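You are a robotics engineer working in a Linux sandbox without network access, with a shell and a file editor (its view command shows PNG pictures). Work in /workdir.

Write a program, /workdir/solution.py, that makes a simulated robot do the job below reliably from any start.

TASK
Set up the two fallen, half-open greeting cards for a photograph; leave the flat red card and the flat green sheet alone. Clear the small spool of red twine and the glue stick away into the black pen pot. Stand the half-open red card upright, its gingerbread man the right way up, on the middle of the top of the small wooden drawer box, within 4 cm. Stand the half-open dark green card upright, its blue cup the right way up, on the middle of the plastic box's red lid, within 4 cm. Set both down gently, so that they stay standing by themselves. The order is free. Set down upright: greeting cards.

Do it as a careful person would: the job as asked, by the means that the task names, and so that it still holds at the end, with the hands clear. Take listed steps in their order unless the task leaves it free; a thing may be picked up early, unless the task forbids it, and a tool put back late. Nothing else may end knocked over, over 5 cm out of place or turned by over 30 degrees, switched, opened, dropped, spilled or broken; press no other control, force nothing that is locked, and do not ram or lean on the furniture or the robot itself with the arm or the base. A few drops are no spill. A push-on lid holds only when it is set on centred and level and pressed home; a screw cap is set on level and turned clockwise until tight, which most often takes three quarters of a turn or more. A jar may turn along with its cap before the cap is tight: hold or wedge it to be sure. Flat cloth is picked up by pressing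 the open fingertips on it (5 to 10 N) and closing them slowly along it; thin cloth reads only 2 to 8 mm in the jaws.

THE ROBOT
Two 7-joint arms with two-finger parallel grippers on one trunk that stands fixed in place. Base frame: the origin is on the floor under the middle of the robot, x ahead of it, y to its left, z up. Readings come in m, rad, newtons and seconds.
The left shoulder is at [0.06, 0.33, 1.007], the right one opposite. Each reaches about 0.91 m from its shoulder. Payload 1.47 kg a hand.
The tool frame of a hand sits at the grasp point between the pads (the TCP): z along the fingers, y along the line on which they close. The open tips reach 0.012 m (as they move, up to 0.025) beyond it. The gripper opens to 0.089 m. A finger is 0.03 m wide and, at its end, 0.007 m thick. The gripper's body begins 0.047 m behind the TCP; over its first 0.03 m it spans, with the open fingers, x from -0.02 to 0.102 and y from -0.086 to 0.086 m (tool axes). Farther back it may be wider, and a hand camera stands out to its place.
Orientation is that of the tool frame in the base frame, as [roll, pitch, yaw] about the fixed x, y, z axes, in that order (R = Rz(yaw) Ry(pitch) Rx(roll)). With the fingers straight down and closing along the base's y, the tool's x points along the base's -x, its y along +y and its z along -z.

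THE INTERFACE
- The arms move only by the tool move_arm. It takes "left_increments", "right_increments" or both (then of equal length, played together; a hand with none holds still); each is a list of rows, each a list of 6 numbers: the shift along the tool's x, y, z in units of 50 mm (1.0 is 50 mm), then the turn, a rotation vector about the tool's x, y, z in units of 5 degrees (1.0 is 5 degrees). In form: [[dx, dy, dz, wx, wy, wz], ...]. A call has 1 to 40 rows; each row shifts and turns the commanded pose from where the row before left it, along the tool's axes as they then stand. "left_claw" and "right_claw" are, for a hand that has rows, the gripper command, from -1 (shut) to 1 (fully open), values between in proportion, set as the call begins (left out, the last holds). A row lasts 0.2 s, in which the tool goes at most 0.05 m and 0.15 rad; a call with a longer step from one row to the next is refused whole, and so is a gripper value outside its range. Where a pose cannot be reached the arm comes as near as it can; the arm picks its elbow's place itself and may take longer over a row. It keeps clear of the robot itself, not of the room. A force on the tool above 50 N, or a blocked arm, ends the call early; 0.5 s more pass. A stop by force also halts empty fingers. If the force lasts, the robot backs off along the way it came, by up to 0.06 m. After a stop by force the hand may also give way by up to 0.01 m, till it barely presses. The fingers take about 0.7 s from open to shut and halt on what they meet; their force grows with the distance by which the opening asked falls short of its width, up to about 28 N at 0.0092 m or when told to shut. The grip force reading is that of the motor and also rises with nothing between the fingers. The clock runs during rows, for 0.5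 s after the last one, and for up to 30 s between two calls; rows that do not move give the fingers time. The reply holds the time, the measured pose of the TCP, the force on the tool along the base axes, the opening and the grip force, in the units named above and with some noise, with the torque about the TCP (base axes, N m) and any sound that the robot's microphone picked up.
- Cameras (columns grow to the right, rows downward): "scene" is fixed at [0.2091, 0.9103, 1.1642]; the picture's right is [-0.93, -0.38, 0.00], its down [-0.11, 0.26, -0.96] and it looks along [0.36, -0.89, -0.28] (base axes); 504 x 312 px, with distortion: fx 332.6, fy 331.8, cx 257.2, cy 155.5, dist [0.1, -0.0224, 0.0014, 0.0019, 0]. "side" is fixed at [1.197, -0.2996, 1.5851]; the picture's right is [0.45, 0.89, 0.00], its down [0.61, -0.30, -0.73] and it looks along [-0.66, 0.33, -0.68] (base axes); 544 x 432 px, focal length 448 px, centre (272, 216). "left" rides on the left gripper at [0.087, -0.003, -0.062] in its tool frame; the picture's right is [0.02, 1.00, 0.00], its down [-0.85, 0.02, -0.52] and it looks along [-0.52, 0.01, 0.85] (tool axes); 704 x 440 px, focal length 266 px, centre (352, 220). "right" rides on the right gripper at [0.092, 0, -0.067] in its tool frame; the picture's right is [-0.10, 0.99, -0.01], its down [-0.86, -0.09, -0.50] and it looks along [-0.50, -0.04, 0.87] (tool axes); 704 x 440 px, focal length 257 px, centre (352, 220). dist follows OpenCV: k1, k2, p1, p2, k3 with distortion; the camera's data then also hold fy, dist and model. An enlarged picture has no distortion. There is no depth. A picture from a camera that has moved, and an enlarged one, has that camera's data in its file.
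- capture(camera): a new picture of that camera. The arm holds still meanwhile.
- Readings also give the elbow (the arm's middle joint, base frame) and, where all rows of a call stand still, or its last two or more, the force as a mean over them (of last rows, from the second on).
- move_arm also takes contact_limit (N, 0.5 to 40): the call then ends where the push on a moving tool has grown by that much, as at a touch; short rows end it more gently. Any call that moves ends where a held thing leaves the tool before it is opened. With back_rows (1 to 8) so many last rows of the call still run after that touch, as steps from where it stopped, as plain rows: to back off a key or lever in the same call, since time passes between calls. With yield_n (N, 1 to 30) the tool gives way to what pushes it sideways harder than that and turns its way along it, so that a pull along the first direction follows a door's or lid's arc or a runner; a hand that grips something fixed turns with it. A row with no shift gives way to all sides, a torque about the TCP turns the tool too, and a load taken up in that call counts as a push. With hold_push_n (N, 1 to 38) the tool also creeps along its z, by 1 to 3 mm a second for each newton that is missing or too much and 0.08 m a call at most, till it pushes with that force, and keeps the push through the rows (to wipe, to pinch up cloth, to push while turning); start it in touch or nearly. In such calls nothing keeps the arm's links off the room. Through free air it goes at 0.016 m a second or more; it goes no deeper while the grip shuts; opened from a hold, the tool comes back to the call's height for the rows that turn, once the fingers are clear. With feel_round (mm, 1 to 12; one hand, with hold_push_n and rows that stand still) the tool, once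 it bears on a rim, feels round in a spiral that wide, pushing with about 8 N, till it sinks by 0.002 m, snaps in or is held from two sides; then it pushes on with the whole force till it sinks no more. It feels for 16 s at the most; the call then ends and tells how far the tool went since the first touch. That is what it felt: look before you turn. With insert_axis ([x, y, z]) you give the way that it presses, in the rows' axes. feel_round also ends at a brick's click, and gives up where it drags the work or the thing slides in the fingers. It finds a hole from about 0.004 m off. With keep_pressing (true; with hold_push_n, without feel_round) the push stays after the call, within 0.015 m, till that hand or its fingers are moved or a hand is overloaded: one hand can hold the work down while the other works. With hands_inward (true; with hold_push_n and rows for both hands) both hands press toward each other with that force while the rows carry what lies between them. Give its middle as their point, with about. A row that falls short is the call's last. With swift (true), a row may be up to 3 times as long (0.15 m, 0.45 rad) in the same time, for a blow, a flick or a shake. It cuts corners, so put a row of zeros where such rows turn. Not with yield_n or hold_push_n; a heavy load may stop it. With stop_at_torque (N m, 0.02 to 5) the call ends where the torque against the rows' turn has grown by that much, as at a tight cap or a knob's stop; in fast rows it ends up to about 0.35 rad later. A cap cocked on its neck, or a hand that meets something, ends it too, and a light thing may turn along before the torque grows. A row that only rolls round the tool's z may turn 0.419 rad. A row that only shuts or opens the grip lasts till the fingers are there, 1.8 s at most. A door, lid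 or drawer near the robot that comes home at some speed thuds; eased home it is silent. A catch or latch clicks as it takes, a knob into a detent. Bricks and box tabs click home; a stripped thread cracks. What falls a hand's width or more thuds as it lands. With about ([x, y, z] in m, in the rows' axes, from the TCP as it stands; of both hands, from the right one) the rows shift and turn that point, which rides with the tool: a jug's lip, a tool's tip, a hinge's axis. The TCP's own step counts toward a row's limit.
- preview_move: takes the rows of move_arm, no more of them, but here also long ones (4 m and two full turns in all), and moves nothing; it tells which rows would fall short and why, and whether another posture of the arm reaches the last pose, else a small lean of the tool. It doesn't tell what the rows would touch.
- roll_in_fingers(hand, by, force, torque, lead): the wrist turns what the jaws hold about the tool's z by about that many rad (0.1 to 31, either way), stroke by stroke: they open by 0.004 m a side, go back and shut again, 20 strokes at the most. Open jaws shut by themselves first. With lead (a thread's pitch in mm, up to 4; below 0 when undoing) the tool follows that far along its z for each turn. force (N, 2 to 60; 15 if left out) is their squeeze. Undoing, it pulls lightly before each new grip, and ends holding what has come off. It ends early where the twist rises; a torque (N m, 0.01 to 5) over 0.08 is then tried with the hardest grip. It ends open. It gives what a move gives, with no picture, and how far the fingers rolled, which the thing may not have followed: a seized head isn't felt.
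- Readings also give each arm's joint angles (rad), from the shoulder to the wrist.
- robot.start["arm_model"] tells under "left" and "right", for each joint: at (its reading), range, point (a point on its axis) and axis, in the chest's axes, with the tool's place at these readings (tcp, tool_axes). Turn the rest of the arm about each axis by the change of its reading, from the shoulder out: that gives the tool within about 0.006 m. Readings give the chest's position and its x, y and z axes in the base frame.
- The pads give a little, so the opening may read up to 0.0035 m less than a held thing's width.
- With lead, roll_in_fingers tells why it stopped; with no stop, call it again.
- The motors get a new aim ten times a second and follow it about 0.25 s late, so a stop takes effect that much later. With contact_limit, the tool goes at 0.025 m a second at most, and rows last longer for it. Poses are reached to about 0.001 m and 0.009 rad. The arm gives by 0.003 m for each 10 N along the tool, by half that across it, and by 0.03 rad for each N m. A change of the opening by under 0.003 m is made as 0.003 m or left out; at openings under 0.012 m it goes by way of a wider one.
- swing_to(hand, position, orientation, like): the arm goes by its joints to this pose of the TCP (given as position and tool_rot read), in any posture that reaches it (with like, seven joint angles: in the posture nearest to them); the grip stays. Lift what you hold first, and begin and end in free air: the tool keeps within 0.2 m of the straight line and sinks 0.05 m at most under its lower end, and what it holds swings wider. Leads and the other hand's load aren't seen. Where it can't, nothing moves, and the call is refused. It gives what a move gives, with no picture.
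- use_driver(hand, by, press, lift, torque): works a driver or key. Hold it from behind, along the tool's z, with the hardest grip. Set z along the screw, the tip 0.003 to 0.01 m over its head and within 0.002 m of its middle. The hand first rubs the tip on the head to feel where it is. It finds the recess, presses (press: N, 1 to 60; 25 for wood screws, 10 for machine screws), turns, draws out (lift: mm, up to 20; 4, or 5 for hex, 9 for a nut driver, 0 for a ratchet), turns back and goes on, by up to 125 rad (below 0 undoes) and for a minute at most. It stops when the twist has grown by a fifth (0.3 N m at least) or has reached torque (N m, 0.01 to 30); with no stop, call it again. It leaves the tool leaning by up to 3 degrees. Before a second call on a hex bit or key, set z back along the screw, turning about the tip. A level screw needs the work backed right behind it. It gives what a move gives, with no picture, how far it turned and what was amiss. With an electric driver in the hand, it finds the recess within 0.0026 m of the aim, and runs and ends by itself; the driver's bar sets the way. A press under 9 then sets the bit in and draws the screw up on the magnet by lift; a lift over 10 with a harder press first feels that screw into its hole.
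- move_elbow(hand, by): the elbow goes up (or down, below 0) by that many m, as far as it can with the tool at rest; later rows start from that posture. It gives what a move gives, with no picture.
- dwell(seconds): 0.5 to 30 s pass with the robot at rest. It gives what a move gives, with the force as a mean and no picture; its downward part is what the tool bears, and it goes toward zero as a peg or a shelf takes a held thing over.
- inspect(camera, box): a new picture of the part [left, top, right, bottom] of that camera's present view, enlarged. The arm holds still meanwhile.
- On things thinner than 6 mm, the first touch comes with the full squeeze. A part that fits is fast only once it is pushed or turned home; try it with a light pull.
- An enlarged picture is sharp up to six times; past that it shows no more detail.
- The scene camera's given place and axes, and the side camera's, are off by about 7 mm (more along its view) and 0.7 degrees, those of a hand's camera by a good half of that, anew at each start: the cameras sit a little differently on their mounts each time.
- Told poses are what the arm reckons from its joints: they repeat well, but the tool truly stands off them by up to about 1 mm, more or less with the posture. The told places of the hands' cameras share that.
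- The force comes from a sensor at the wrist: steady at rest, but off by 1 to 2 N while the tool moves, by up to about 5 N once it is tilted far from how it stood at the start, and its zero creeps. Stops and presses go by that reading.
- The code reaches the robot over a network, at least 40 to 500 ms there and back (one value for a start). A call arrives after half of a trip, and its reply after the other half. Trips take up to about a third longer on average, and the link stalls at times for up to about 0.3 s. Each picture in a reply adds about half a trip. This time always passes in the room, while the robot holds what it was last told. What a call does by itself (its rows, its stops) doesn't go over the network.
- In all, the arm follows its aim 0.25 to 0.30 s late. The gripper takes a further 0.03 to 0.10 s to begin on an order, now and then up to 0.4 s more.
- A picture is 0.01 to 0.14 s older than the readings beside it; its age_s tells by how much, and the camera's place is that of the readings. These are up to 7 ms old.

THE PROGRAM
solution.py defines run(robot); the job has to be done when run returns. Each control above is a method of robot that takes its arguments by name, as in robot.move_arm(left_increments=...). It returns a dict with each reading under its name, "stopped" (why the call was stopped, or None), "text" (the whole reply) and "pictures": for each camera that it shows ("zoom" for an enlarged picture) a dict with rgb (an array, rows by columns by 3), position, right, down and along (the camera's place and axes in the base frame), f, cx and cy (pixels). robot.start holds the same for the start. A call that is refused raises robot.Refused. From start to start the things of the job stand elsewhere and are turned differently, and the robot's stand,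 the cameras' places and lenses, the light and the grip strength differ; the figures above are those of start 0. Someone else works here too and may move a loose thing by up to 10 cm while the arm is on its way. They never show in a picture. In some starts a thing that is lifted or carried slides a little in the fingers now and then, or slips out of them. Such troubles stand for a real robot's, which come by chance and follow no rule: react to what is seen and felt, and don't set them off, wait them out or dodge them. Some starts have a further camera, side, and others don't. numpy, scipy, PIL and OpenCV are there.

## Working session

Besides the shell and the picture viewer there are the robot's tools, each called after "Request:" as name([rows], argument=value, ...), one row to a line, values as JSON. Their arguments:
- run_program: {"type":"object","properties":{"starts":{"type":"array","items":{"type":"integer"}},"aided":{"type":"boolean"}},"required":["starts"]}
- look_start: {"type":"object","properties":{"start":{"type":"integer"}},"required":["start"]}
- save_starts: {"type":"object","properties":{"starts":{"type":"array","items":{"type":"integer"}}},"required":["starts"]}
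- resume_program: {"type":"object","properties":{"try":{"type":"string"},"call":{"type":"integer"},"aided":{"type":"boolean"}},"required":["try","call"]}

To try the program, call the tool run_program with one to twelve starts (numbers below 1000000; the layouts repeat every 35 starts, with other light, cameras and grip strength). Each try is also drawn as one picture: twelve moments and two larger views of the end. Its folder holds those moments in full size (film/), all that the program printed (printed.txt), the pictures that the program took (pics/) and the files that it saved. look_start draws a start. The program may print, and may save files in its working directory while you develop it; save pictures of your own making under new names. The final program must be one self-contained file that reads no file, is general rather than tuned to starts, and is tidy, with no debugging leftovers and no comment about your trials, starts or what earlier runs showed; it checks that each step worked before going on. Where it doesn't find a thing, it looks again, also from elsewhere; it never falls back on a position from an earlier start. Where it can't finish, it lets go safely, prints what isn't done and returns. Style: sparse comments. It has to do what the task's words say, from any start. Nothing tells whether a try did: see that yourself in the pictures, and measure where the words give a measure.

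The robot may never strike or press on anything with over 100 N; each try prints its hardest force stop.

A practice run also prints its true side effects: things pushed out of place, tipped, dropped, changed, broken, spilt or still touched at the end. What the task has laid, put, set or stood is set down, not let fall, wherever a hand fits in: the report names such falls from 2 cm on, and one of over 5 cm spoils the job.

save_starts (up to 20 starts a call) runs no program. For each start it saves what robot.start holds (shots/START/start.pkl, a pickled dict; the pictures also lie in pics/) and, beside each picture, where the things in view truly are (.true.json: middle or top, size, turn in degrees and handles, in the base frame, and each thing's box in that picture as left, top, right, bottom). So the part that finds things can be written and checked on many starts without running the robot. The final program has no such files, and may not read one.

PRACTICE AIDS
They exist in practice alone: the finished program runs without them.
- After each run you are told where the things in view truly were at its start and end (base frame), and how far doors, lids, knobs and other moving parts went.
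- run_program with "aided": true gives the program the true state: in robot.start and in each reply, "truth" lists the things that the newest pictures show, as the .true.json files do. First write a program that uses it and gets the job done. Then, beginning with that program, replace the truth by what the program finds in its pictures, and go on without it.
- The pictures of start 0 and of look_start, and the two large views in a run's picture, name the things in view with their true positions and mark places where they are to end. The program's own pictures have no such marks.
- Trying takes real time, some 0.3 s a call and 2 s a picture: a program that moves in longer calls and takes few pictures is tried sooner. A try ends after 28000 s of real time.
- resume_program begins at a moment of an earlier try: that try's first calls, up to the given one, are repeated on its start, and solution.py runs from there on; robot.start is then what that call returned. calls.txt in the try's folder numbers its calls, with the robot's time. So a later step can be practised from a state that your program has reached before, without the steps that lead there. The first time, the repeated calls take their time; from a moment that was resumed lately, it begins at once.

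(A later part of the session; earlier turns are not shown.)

View /workdir/v/a.png

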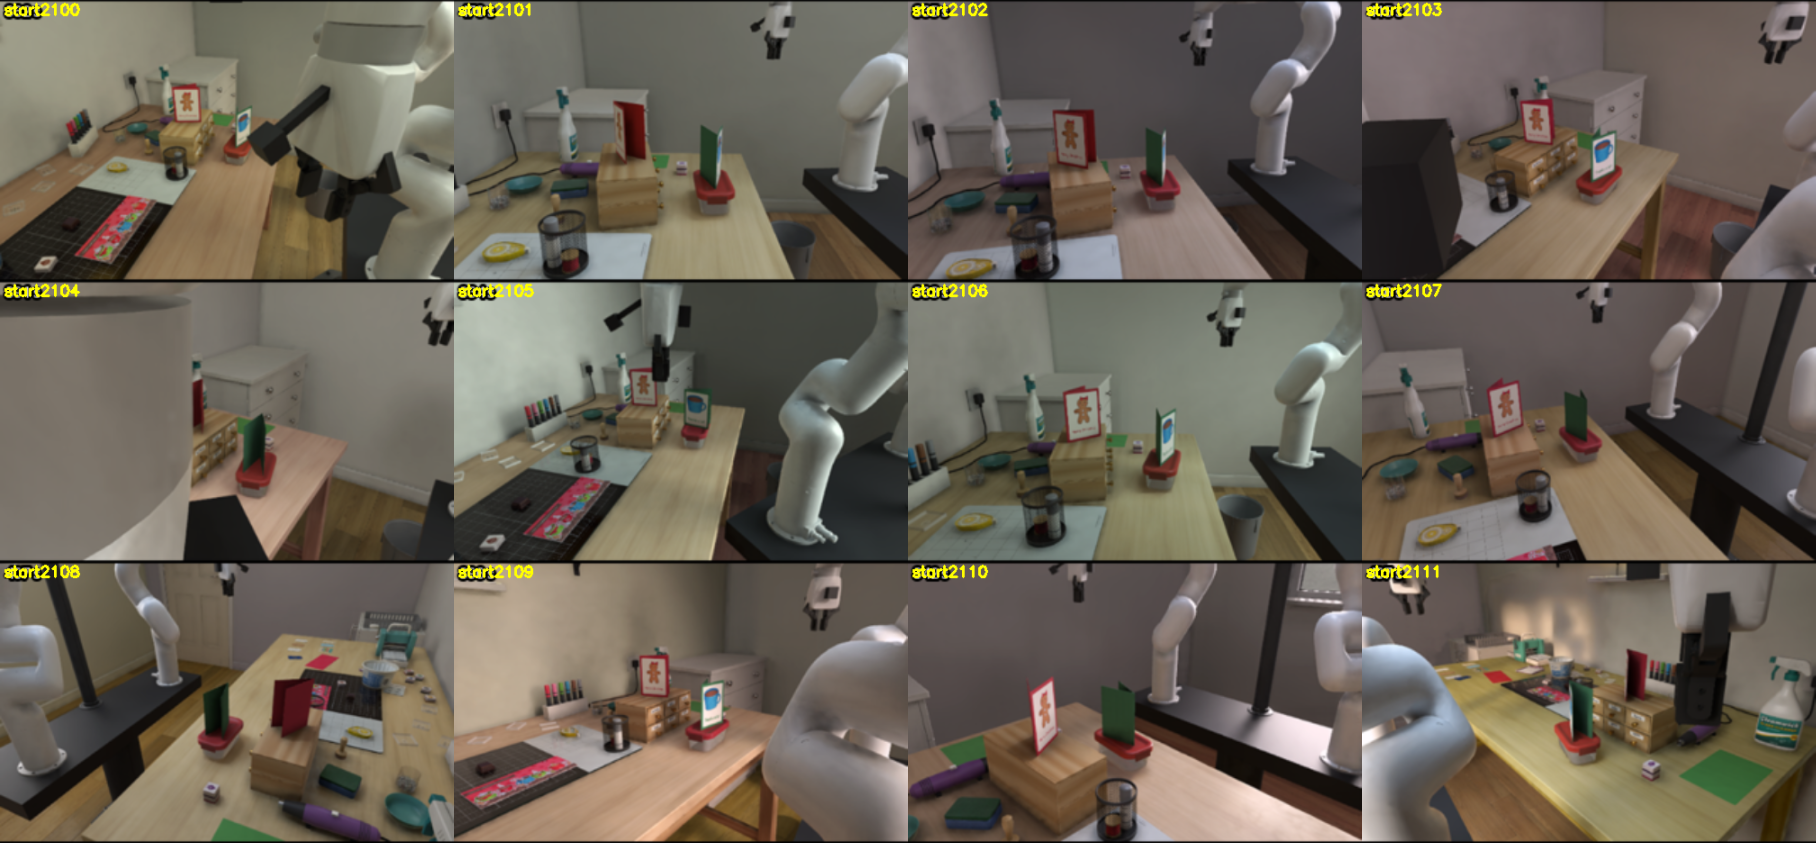

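Request:
run_program(starts=[2112,2113,2114,2115,2116,2117,2118,2119,2120,2121,2122,2123])

```text
start 2112: the program ran to its end; ended at 371 s after 226 calls; force stops 0; side effects: none; picture: runs/035_start2112/film.png
truly, at the start (base frame, m): twine spool middle [0.625, 0.156, 0.772], turned -87.0 degrees; pen pot middle [0.739, 0.183, 0.812], turned -171.0 degrees; glue stick middle [0.532, 0.444, 0.805], turned 158.0 degrees; gingerbread greeting card middle [0.514, 0.118, 0.785], turned -64.0 degrees; small drawer box middle [0.774, -0.068, 0.82], turned -88.0 degrees; cocoa thank-you card middle [0.544, -0.327, 0.785], turned -63.0 degrees; lid middle [0.561, -0.072, 0.816], turned -85.0 degrees; scrap box middle [0.561, -0.072, 0.787], turned -85.0 degrees
truly, at the end (base frame, m): twine spool middle [0.75, 0.182, 0.783], turned -127.0 degrees; pen pot middle [0.739, 0.184, 0.812], turned -171.0 degrees; glue stick middle [0.717, 0.187, 0.815], turned 114.0 degrees; gingerbread greeting card middle [0.778, -0.082, 0.958], turned -149.0 degrees; small drawer box middle [0.774, -0.068, 0.82], turned -88.0 degrees; cocoa thank-you card middle [0.574, -0.079, 0.895], turned -101.0 degrees; lid middle [0.561, -0.072, 0.816], turned -85.0 degrees
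truly, parts that move: pull tab slides from 0 (shut) to 12 (open) mm: 0 at the start, 0 to 0 on the way, 0 at the end; phone arm turns from 0 (shut) to 80 (open) degrees: 0 at the start, 0 to 0 on the way, 0 at the end; buttons drawer slides from 0 (shut) to 95 (open) mm: 0 at the start, 0 to 0 on the way, 0 at the end; bells drawer slides from 0 (shut) to 95 (open) mm: 0 at the start, 0 to 0 on the way, 0 at the end; foam drawer slides from 0 (shut) to 95 (open) mm: 0 at the start, 0 to 0 on the way, 0 at the end; twine drawer slides from 0 (shut) to 95 (open) mm: 0 at the start, 0 to 0 on the way, 0 at the end; gems drawer slides from 0 (shut) to 95 (open) mm: 0 at the start, 0 to 0 on the way, 0 at the end; spare drawer slides from 0 (shut) to 95 (open) mm: 0 at the start, 0 to 0 on the way, 0 at the end
Trying again: the red card isn't where it should be
All done.

start 2113: the program ran to its end; ended at 410 s after 239 calls; force stops 0; side effects: none; picture: runs/035_start2113/film.png
truly, at the start (base frame, m): twine spool middle [0.648, 0.039, 0.777], turned -94.0 degrees; pen pot middle [0.804, 0.065, 0.817], turned 172.0 degrees; glue stick middle [0.681, 0.219, 0.81], turned 57.0 degrees; gingerbread greeting card middle [0.534, 0.014, 0.79], turned -71.0 degrees; small drawer box middle [0.782, -0.203, 0.825], turned -93.0 degrees; cocoa thank-you card middle [0.511, -0.432, 0.79], turned -69.0 degrees; lid middle [0.551, -0.193, 0.821], turned -81.0 degrees; scrap box middle [0.551, -0.193, 0.792], turned -81.0 degrees
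truly, at the end (base frame, m): twine spool middle [0.812, 0.076, 0.788], turned -58.0 degrees; pen pot middle [0.804, 0.065, 0.817], turned 172.0 degrees; glue stick middle [0.815, 0.044, 0.82], turned 66.0 degrees; gingerbread greeting card middle [0.785, -0.217, 0.963], turned -153.0 degrees; small drawer box middle [0.782, -0.203, 0.825], turned -93.0 degrees; cocoa thank-you card middle [0.565, -0.199, 0.9], turned -97.0 degrees; lid middle [0.551, -0.193, 0.821], turned -81.0 degrees
truly, parts that move: buttons drawer slides from 0 (shut) to 95 (open) mm: 0 at the start, 0 to 0 on the way, 0 at the end; bells drawer slides from 0 (shut) to 95 (open) mm: 0 at the start, 0 to 0 on the way, 0 at the end; foam drawer slides from 0 (shut) to 95 (open) mm: 0 at the start, 0 to 0 on the way, 0 at the end; gems drawer slides from 0 (shut) to 95 (open) mm: 0 at the start, 0 to 0 on the way, 0 at the end; pull tab slides from 0 (shut) to 12 (open) mm: 0 at the start, 0 to 0 on the way, 0 at the end; twine drawer slides from 0 (shut) to 95 (open) mm: 0 at the start, 0 to 0 on the way, 0 at the end; spare drawer slides from 0 (shut) to 95 (open) mm: 0 at the start, 0 to 0 on the way, 0 at the end; blending foam slides from 0 (shut) to 5 (open) mm: -0 at the start, -0 to -0 on the way, -0 at the end
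Trying again: the red card isn't where it should be
All done.

start 2114: the program ran to its end; ended at 356 s after 217 calls; force stops 0; side effects: none; picture: runs/035_start2114/film.png
truly, at the start (base frame, m): twine spool middle [0.607, 0.166, 0.776], turned -88.0 degrees; pen pot middle [0.73, 0.18, 0.815], turned 140.0 degrees; glue stick middle [0.5, 0.236, 0.808], turned -143.0 degrees; gingerbread greeting card middle [0.496, 0.129, 0.788], turned -65.0 degrees; small drawer box middle [0.766, -0.066, 0.824], turned -78.0 degrees; cocoa thank-you card middle [0.521, -0.317, 0.788], turned -63.0 degrees; lid middle [0.537, -0.08, 0.819], turned -83.0 degrees; scrap box middle [0.537, -0.08, 0.79], turned -83.0 degrees
truly, at the end (base frame, m): twine spool middle [0.74, 0.179, 0.786], turned -140.0 degrees; pen pot middle [0.73, 0.181, 0.815], turned 140.0 degrees; glue stick middle [0.713, 0.189, 0.819], turned -159.0 degrees; gingerbread greeting card middle [0.756, -0.077, 0.962], turned 146.0 degrees; small drawer box middle [0.766, -0.066, 0.824], turned -78.0 degrees; cocoa thank-you card middle [0.55, -0.086, 0.898], turned -99.0 degrees; lid middle [0.537, -0.08, 0.819], turned -83.0 degrees
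truly, parts that move: pull tab slides from 0 (shut) to 12 (open) mm: 0 at the start, 0 to 0 on the way, 0 at the end; buttons drawer slides from 0 (shut) to 95 (open) mm: 0 at the start, 0 to 0 on the way, 0 at the end; bells drawer slides from 0 (shut) to 95 (open) mm: 0 at the start, 0 to 0 on the way, 0 at the end; foam drawer slides from 0 (shut) to 95 (open) mm: 0 at the start, 0 to 0 on the way, 0 at the end; twine drawer slides from 0 (shut) to 95 (open) mm: 0 at the start, 0 to 0 on the way, 0 at the end; gems drawer slides from 0 (shut) to 95 (open) mm: 0 at the start, 0 to 0 on the way, 0 at the end; spare drawer slides from 0 (shut) to 95 (open) mm: 0 at the start, 0 to 0 on the way, 0 at the end; glass cleaner spray trigger turns from 0 (shut) to 20 (open) degrees: -0 at the start, -0 to -0 on the way, -0 at the end
Trying again: the red card isn't where it should be
All done.

start 2115: the program ran to its end; ended at 424 s after 253 calls; force stops 0; side effects: none; picture: runs/035_start2115/film.png
truly, at the start (base frame, m): twine spool middle [0.603, 0.141, 0.777], turned -85.0 degrees; pen pot middle [0.757, 0.218, 0.817], turned -60.0 degrees; glue stick middle [0.608, 0.246, 0.81], turned -45.0 degrees; gingerbread greeting card middle [0.494, 0.098, 0.789], turned -62.0 degrees; small drawer box middle [0.768, -0.08, 0.825], turned -80.0 degrees; cocoa thank-you card middle [0.54, -0.345, 0.789], turned -61.0 degrees; lid middle [0.542, -0.088, 0.821], turned -104.0 degrees
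truly, at the end (base frame, m): twine spool middle [0.754, 0.226, 0.788], turned -44.0 degrees; pen pot middle [0.757, 0.218, 0.817], turned -60.0 degrees; glue stick middle [0.77, 0.201, 0.82], turned -50.0 degrees; gingerbread greeting card middle [0.773, -0.093, 0.963], turned -141.0 degrees; small drawer box middle [0.768, -0.08, 0.825], turned -80.0 degrees; cocoa thank-you card middle [0.552, -0.099, 0.899], turned -119.0 degrees; lid middle [0.542, -0.088, 0.821], turned -104.0 degrees
truly, parts that move: pull tab slides from 0 (shut) to 12 (open) mm: 0 at the start, 0 to 0 on the way, 0 at the end; buttons drawer slides from 0 (shut) to 95 (open) mm: 0 at the start, 0 to 0 on the way, 0 at the end; bells drawer slides from 0 (shut) to 95 (open) mm: 0 at the start, 0 to 0 on the way, 0 at the end; foam drawer slides from 0 (shut) to 95 (open) mm: 0 at the start, 0 to 0 on the way, 0 at the end; twine drawer slides from 0 (shut) to 95 (open) mm: 0 at the start, 0 to 0 on the way, 0 at the end; gems drawer slides from 0 (shut) to 95 (open) mm: 0 at the start, 0 to 0 on the way, 0 at the end; spare drawer slides from 0 (shut) to 95 (open) mm: 0 at the start, 0 to 0 on the way, 0 at the end; blending foam slides from 0 (shut) to 5 (open) mm: -0 at the start, -0 to -0 on the way, -0 at the end
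Trying again: the hand touched something on its way to the green card
Trying again: the green card isn't where it should be
All done.

start 2116: the program ran to its end; ended at 358 s after 207 calls; force stops 0; side effects: none; picture: runs/035_start2116/film.png
truly, at the start (base frame, m): twine spool middle [0.594, 0.13, 0.784], turned -90.0 degrees; pen pot middle [0.708, 0.113, 0.823], turned -86.0 degrees; glue stick middle [0.561, 0.246, 0.816], turned 63.0 degrees; gingerbread greeting card middle [0.482, 0.097, 0.796], turned -67.0 degrees; small drawer box middle [0.736, -0.107, 0.832], turned -79.0 degrees; cocoa thank-you card middle [0.492, -0.349, 0.796], turned -65.0 degrees; lid middle [0.511, -0.086, 0.827], turned -83.0 degrees; scrap box middle [0.511, -0.086, 0.798], turned -83.0 degrees
truly, at the end (base frame, m): twine spool middle [0.717, 0.108, 0.794], turned -133.0 degrees; pen pot middle [0.708, 0.112, 0.823], turned -87.0 degrees; glue stick middle [0.691, 0.119, 0.827], turned 45.0 degrees; gingerbread greeting card middle [0.726, -0.117, 0.97], turned 145.0 degrees; small drawer box middle [0.736, -0.107, 0.832], turned -79.0 degrees; cocoa thank-you card middle [0.524, -0.092, 0.906], turned -99.0 degrees; lid middle [0.511, -0.086, 0.827], turned -83.0 degrees
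truly, parts that move: pull tab slides from 0 (shut) to 12 (open) mm: 0 at the start, 0 to 0 on the way, 0 at the end; buttons drawer slides from 0 (shut) to 95 (open) mm: 0 at the start, 0 to 0 on the way, 0 at the end; bells drawer slides from 0 (shut) to 95 (open) mm: 0 at the start, 0 to 0 on the way, 0 at the end; foam drawer slides from 0 (shut) to 95 (open) mm: 0 at the start, 0 to 0 on the way, 0 at the end; gems drawer slides from 0 (shut) to 95 (open) mm: 0 at the start, 0 to 0 on the way, 0 at the end; twine drawer slides from 0 (shut) to 95 (open) mm: 0 at the start, 0 to 0 on the way, 0 at the end; spare drawer slides from 0 (shut) to 95 (open) mm: 0 at the start, 0 to 0 on the way, 0 at the end; blending foam slides from 0 (shut) to 5 (open) mm: -0 at the start, -0 to -0 on the way, -0 at the end
All done.

start 2117: the program ran to its end; ended at 381 s after 214 calls; force stops 0; side effects: none; picture: runs/035_start2117/film.png
truly, at the start (base frame, m): twine spool middle [0.619, 0.126, 0.785], turned -89.0 degrees; pen pot middle [0.825, 0.176, 0.825], turned -4.0 degrees; glue stick middle [0.497, 0.263, 0.818], turned 76.0 degrees; gingerbread greeting card middle [0.507, 0.092, 0.797], turned -66.0 degrees; small drawer box middle [0.777, -0.105, 0.833], turned -88.0 degrees; cocoa thank-you card middle [0.52, -0.354, 0.797], turned -65.0 degrees; lid middle [0.536, -0.108, 0.829], turned -78.0 degrees
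truly, at the end (base frame, m): twine spool middle [0.804, 0.179, 0.796], turned -98.0 degrees; pen pot middle [0.824, 0.176, 0.825], turned -4.0 degrees; glue stick middle [0.843, 0.183, 0.828], turned 39.0 degrees; gingerbread greeting card middle [0.782, -0.118, 0.971], turned -149.0 degrees; small drawer box middle [0.777, -0.105, 0.833], turned -88.0 degrees; cocoa thank-you card middle [0.549, -0.114, 0.907], turned -93.0 degrees; lid middle [0.536, -0.108, 0.829], turned -78.0 degrees
truly, parts that move: pull tab slides from 0 (shut) to 12 (open) mm: 0 at the start, 0 to 0 on the way, 0 at the end; buttons drawer slides from 0 (shut) to 95 (open) mm: 0 at the start, 0 to 0 on the way, 0 at the end; bells drawer slides from 0 (shut) to 95 (open) mm: 0 at the start, 0 to 0 on the way, 0 at the end; foam drawer slides from 0 (shut) to 95 (open) mm: 0 at the start, 0 to 0 on the way, 0 at the end; twine drawer slides from 0 (shut) to 95 (open) mm: 0 at the start, 0 to 0 on the way, 0 at the end; gems drawer slides from 0 (shut) to 95 (open) mm: 0 at the start, 0 to 0 on the way, 0 at the end; spare drawer slides from 0 (shut) to 95 (open) mm: 0 at the start, 0 to 0 on the way, 0 at the end; heat tool switch slides from 0 (shut) to 8 (open) mm: 0 at the start, 0 to 0 on the way, 0 at the end
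All done.

start 2118: the program ran to its end; ended at 385 s after 212 calls; force stops 0; side effects: none; picture: runs/035_start2118/film.png
truly, at the start (base frame, m): twine spool middle [0.643, 0.208, 0.783], turned -87.0 degrees; pen pot middle [0.811, 0.251, 0.822], turned -83.0 degrees; glue stick middle [0.534, 0.535, 0.815], turned 14.0 degrees; gingerbread greeting card middle [0.533, 0.168, 0.795], turned -63.0 degrees; small drawer box middle [0.799, -0.013, 0.831], turned -86.0 degrees; cocoa thank-you card middle [0.568, -0.277, 0.795], turned -62.0 degrees; lid middle [0.572, -0.015, 0.826], turned -88.0 degrees; scrap box middle [0.572, -0.015, 0.797], turned -88.0 degrees
truly, at the end (base frame, m): twine spool middle [0.827, 0.256, 0.793], turned -99.0 degrees; pen pot middle [0.811, 0.251, 0.822], turned -83.0 degrees; glue stick middle [0.794, 0.253, 0.826], turned -22.0 degrees; gingerbread greeting card middle [0.801, -0.028, 0.969], turned -162.0 degrees; small drawer box middle [0.799, -0.013, 0.831], turned -86.0 degrees; cocoa thank-you card middle [0.585, -0.022, 0.905], turned -104.0 degrees; lid middle [0.572, -0.015, 0.826], turned -88.0 degrees
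truly, parts that move: pull tab slides from 0 (shut) to 12 (open) mm: 0 at the start, 0 to 0 on the way, 0 at the end; buttons drawer slides from 0 (shut) to 95 (open) mm: 0 at the start, 0 to 0 on the way, 0 at the end; bells drawer slides from 0 (shut) to 95 (open) mm: 0 at the start, 0 to 0 on the way, 0 at the end; twine drawer slides from 0 (shut) to 95 (open) mm: 0 at the start, 0 to 0 on the way, 0 at the end; foam drawer slides from 0 (shut) to 95 (open) mm: 0 at the start, 0 to 0 on the way, 0 at the end; gems drawer slides from 0 (shut) to 95 (open) mm: 0 at the start, 0 to 0 on the way, 0 at the end; spare drawer slides from 0 (shut) to 95 (open) mm: 0 at the start, 0 to 0 on the way, 0 at the end; heat tool switch slides from 0 (shut) to 8 (open) mm: 0 at the start, 0 to 0 on the way, 0 at the end
All done.

start 2119: the program ran to its end; ended at 361 s after 198 calls; force stops 0; side effects: none; picture: runs/035_start2119/film.png
truly, at the start (base frame, m): twine spool middle [0.618, 0.1, 0.782], turned -93.0 degrees; pen pot middle [0.716, 0.095, 0.821], turned 10.0 degrees; glue stick middle [0.461, 0.162, 0.814], turned 7.0 degrees; gingerbread greeting card middle [0.504, 0.072, 0.794], turned -70.0 degrees; small drawer box middle [0.745, -0.145, 0.83], turned -83.0 degrees; cocoa thank-you card middle [0.49, -0.374, 0.794], turned -68.0 degrees; lid middle [0.518, -0.122, 0.825], turned -80.0 degrees; scrap box middle [0.518, -0.122, 0.796], turned -80.0 degrees
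truly, at the end (base frame, m): twine spool middle [0.731, 0.089, 0.792], turned -136.0 degrees; pen pot middle [0.719, 0.093, 0.821], turned 9.0 degrees; glue stick middle [0.704, 0.101, 0.825], turned 30.0 degrees; gingerbread greeting card middle [0.734, -0.138, 0.968], turned 66.0 degrees; small drawer box middle [0.745, -0.145, 0.83], turned -83.0 degrees; cocoa thank-you card middle [0.531, -0.126, 0.904], turned -96.0 degrees; lid middle [0.518, -0.122, 0.825], turned -80.0 degrees
truly, parts that move: pull tab slides from 0 (shut) to 12 (open) mm: 0 at the start, 0 to 0 on the way, 0 at the end; buttons drawer slides from 0 (shut) to 95 (open) mm: 0 at the start, 0 to 0 on the way, 0 at the end; bells drawer slides from 0 (shut) to 95 (open) mm: 0 at the start, 0 to 0 on the way, 0 at the end; foam drawer slides from 0 (shut) to 95 (open) mm: 0 at the start, 0 to 0 on the way, 0 at the end; gems drawer slides from 0 (shut) to 95 (open) mm: 0 at the start, 0 to 0 on the way, 0 at the end; twine drawer slides from 0 (shut) to 95 (open) mm: 0 at the start, 0 to 0 on the way, 0 at the end; spare drawer slides from 0 (shut) to 95 (open) mm: 0 at the start, 0 to 0 on the way, 0 at the end; heat tool switch slides from 0 (shut) to 8 (open) mm: 0 at the start, 0 to 0 on the way, 0 at the end
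All done.

start 2120: the program ran to its end; ended at 360 s after 217 calls; force stops 0; side effects: none; picture: runs/035_start2120/film.png
truly, at the start (base frame, m): twine spool middle [0.633, 0.154, 0.767], turned -84.0 degrees; pen pot middle [0.838, 0.2, 0.807], turned -175.0 degrees; glue stick middle [0.414, 0.246, 0.8], turned 78.0 degrees; gingerbread greeting card middle [0.526, 0.108, 0.779], turned -61.0 degrees; small drawer box middle [0.803, -0.07, 0.815], turned -69.0 degrees; cocoa thank-you card middle [0.583, -0.334, 0.779], turned -59.0 degrees; lid middle [0.582, -0.091, 0.811], turned -96.0 degrees; scrap box middle [0.582, -0.091, 0.781], turned -96.0 degrees
truly, at the end (base frame, m): twine spool middle [0.83, 0.192, 0.778], turned -97.0 degrees; pen pot middle [0.838, 0.2, 0.807], turned -175.0 degrees; glue stick middle [0.859, 0.211, 0.81], turned 48.0 degrees; gingerbread greeting card middle [0.809, -0.084, 0.953], turned -145.0 degrees; small drawer box middle [0.803, -0.07, 0.815], turned -69.0 degrees; cocoa thank-you card middle [0.593, -0.099, 0.889], turned -111.0 degrees; lid middle [0.582, -0.091, 0.811], turned -96.0 degrees
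truly, parts that move: pull tab slides from 0 (shut) to 12 (open) mm: 0 at the start, 0 to 0 on the way, 0 at the end; buttons drawer slides from 0 (shut) to 95 (open) mm: 0 at the start, 0 to 0 on the way, 0 at the end; bells drawer slides from 0 (shut) to 95 (open) mm: 0 at the start, 0 to 0 on the way, 0 at the end; foam drawer slides from 0 (shut) to 95 (open) mm: 0 at the start, 0 to 0 on the way, 0 at the end; twine drawer slides from 0 (shut) to 95 (open) mm: 0 at the start, 0 to 0 on the way, 0 at the end; gems drawer slides from 0 (shut) to 95 (open) mm: 0 at the start, 0 to 0 on the way, 0 at the end; spare drawer slides from 0 (shut) to 95 (open) mm: 0 at the start, 0 to 0 on the way, 0 at the end; blending foam slides from 0 (shut) to 5 (open) mm: -0 at the start, -0 to -0 on the way, -0 at the end
All done.

start 2121: the program ran to its end; ended at 426 s after 202 calls; force stops 0; side effects: none; picture: runs/035_start2121/film.png
truly, at the start (base frame, m): twine spool middle [0.595, 0.117, 0.766], turned -90.0 degrees; pen pot middle [0.81, 0.142, 0.806], turned -15.0 degrees; glue stick middle [0.583, 0.335, 0.799], turned -165.0 degrees; gingerbread greeting card middle [0.483, 0.083, 0.778], turned -66.0 degrees; small drawer box middle [0.744, -0.115, 0.814], turned -84.0 degrees; cocoa thank-you card middle [0.494, -0.363, 0.778], turned -65.0 degrees; lid middle [0.508, -0.118, 0.81], turned -109.0 degrees; scrap box middle [0.508, -0.118, 0.78], turned -109.0 degrees; ink pad lid middle [0.596, -0.323, 0.782], turned -90.0 degrees; ink pad middle [0.596, -0.323, 0.777], turned -90.0 degrees; ink pad lid middle [0.596, -0.323, 0.763], turned -90.0 degrees
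truly, at the end (base frame, m): twine spool middle [0.82, 0.143, 0.777], turned 53.0 degrees; pen pot middle [0.809, 0.144, 0.806], turned -16.0 degrees; glue stick middle [0.788, 0.151, 0.809], turned 169.0 degrees; gingerbread greeting card middle [0.748, -0.128, 0.952], turned -145.0 degrees; small drawer box middle [0.744, -0.115, 0.814], turned -84.0 degrees; cocoa thank-you card middle [0.516, -0.127, 0.888], turned -125.0 degrees; lid middle [0.508, -0.118, 0.81], turned -109.0 degrees
truly, parts that move: pull tab slides from 0 (shut) to 12 (open) mm: 0 at the start, 0 to 0 on the way, 0 at the end; buttons drawer slides from 0 (shut) to 95 (open) mm: 0 at the start, 0 to 0 on the way, 0 at the end; bells drawer slides from 0 (shut) to 95 (open) mm: 0 at the start, 0 to 0 on the way, 0 at the end; foam drawer slides from 0 (shut) to 95 (open) mm: 0 at the start, 0 to 0 on the way, 0 at the end; twine drawer slides from 0 (shut) to 95 (open) mm: 0 at the start, 0 to 0 on the way, 0 at the end; gems drawer slides from 0 (shut) to 95 (open) mm: 0 at the start, 0 to 0 on the way, 0 at the end; spare drawer slides from 0 (shut) to 95 (open) mm: 0 at the start, 0 to 0 on the way, 0 at the end; glass cleaner spray trigger turns from 0 (shut) to 20 (open) degrees: -0 at the start, -0 to -0 on the way, -0 at the end
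All done.

start 2122: the program ran to its end; ended at 340 s after 205 calls; force stops 0; side effects: none; picture: runs/035_start2122/film.png
truly, at the start (base frame, m): twine spool middle [0.624, 0.177, 0.777], turned -88.0 degrees; pen pot middle [0.803, 0.232, 0.816], turned 24.0 degrees; glue stick middle [0.565, 0.433, 0.809], turned 41.0 degrees; gingerbread greeting card middle [0.513, 0.14, 0.789], turned -65.0 degrees; small drawer box middle [0.771, -0.058, 0.825], turned -75.0 degrees; cocoa thank-you card middle [0.537, -0.305, 0.789], turned -63.0 degrees; lid middle [0.55, -0.07, 0.82], turned -95.0 degrees; scrap box middle [0.55, -0.07, 0.791], turned -95.0 degrees
truly, at the end (base frame, m): twine spool middle [0.813, 0.223, 0.787], turned -14.0 degrees; pen pot middle [0.804, 0.231, 0.816], turned 23.0 degrees; glue stick middle [0.79, 0.24, 0.82], turned 62.0 degrees; gingerbread greeting card middle [0.775, -0.07, 0.963], turned -151.0 degrees; small drawer box middle [0.771, -0.058, 0.825], turned -75.0 degrees; cocoa thank-you card middle [0.563, -0.079, 0.899], turned -111.0 degrees; lid middle [0.55, -0.07, 0.82], turned -95.0 degrees
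truly, parts that move: pull tab slides from 0 (shut) to 12 (open) mm: 0 at the start, 0 to 0 on the way, 0 at the end; buttons drawer slides from 0 (shut) to 95 (open) mm: 0 at the start, 0 to 0 on the way, 0 at the end; bells drawer slides from 0 (shut) to 95 (open) mm: 0 at the start, 0 to 0 on the way, 0 at the end; foam drawer slides from 0 (shut) to 95 (open) mm: 0 at the start, 0 to 0 on the way, 0 at the end; twine drawer slides from 0 (shut) to 95 (open) mm: 0 at the start, 0 to 0 on the way, 0 at the end; gems drawer slides from 0 (shut) to 95 (open) mm: 0 at the start, 0 to 0 on the way, 0 at the end; spare drawer slides from 0 (shut) to 95 (open) mm: 0 at the start, 0 to 0 on the way, 0 at the end; blending foam slides from 0 (shut) to 5 (open) mm: -0 at the start, -0 to -0 on the way, -0 at the end
All done.

start 2123: the program ran to its end; ended at 381 s after 202 calls; force stops 0; side effects: none; picture: runs/035_start2123/film.png
truly, at the start (base frame, m): twine spool middle [0.573, 0.191, 0.778], turned -87.0 degrees; pen pot middle [0.739, 0.201, 0.818], turned -71.0 degrees; glue stick middle [0.435, 0.346, 0.811], turned -162.0 degrees; gingerbread greeting card middle [0.463, 0.151, 0.79], turned -64.0 degrees; small drawer box middle [0.739, -0.032, 0.826], turned -84.0 degrees; cocoa thank-you card middle [0.496, -0.294, 0.79], turned -62.0 degrees; lid middle [0.513, -0.055, 0.822], turned -71.0 degrees; scrap box middle [0.513, -0.055, 0.792], turned -71.0 degrees; ink pad lid middle [0.596, -0.249, 0.794], turned -87.0 degrees; ink pad middle [0.596, -0.249, 0.789], turned -87.0 degrees; ink pad lid middle [0.596, -0.249, 0.775], turned -87.0 degrees; ink pad middle [0.596, -0.249, 0.77], turned -87.0 degrees
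truly, at the end (base frame, m): twine spool middle [0.748, 0.204, 0.789], turned -102.0 degrees; pen pot middle [0.739, 0.201, 0.818], turned -71.0 degrees; glue stick middle [0.717, 0.207, 0.821], turned -161.0 degrees; gingerbread greeting card middle [0.743, -0.046, 0.964], turned -145.0 degrees; small drawer box middle [0.739, -0.032, 0.826], turned -84.0 degrees; cocoa thank-you card middle [0.527, -0.058, 0.9], turned -87.0 degrees; lid middle [0.513, -0.055, 0.822], turned -71.0 degrees
truly, parts that move: pull tab slides from 0 (shut) to 12 (open) mm: 0 at the start, 0 to 0 on the way, 0 at the end; buttons drawer slides from 0 (shut) to 95 (open) mm: 0 at the start, 0 to 0 on the way, 0 at the end; bells drawer slides from 0 (shut) to 95 (open) mm: 0 at the start, 0 to 0 on the way, 0 at the end; twine drawer slides from 0 (shut) to 95 (open) mm: 0 at the start, 0 to 0 on the way, 0 at the end; foam drawer slides from 0 (shut) to 95 (open) mm: 0 at the start, 0 to 0 on the way, 0 at the end; gems drawer slides from 0 (shut) to 95 (open) mm: 0 at the start, 0 to 0 on the way, 0 at the end; spare drawer slides from 0 (shut) to 95 (open) mm: 0 at the start, 0 to 0 on the way, 0 at the end; blending foam slides from 0 (shut) to 5 (open) mm: -0 at the start, -0 to -0 on the way, -0 at the end
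All done.
```

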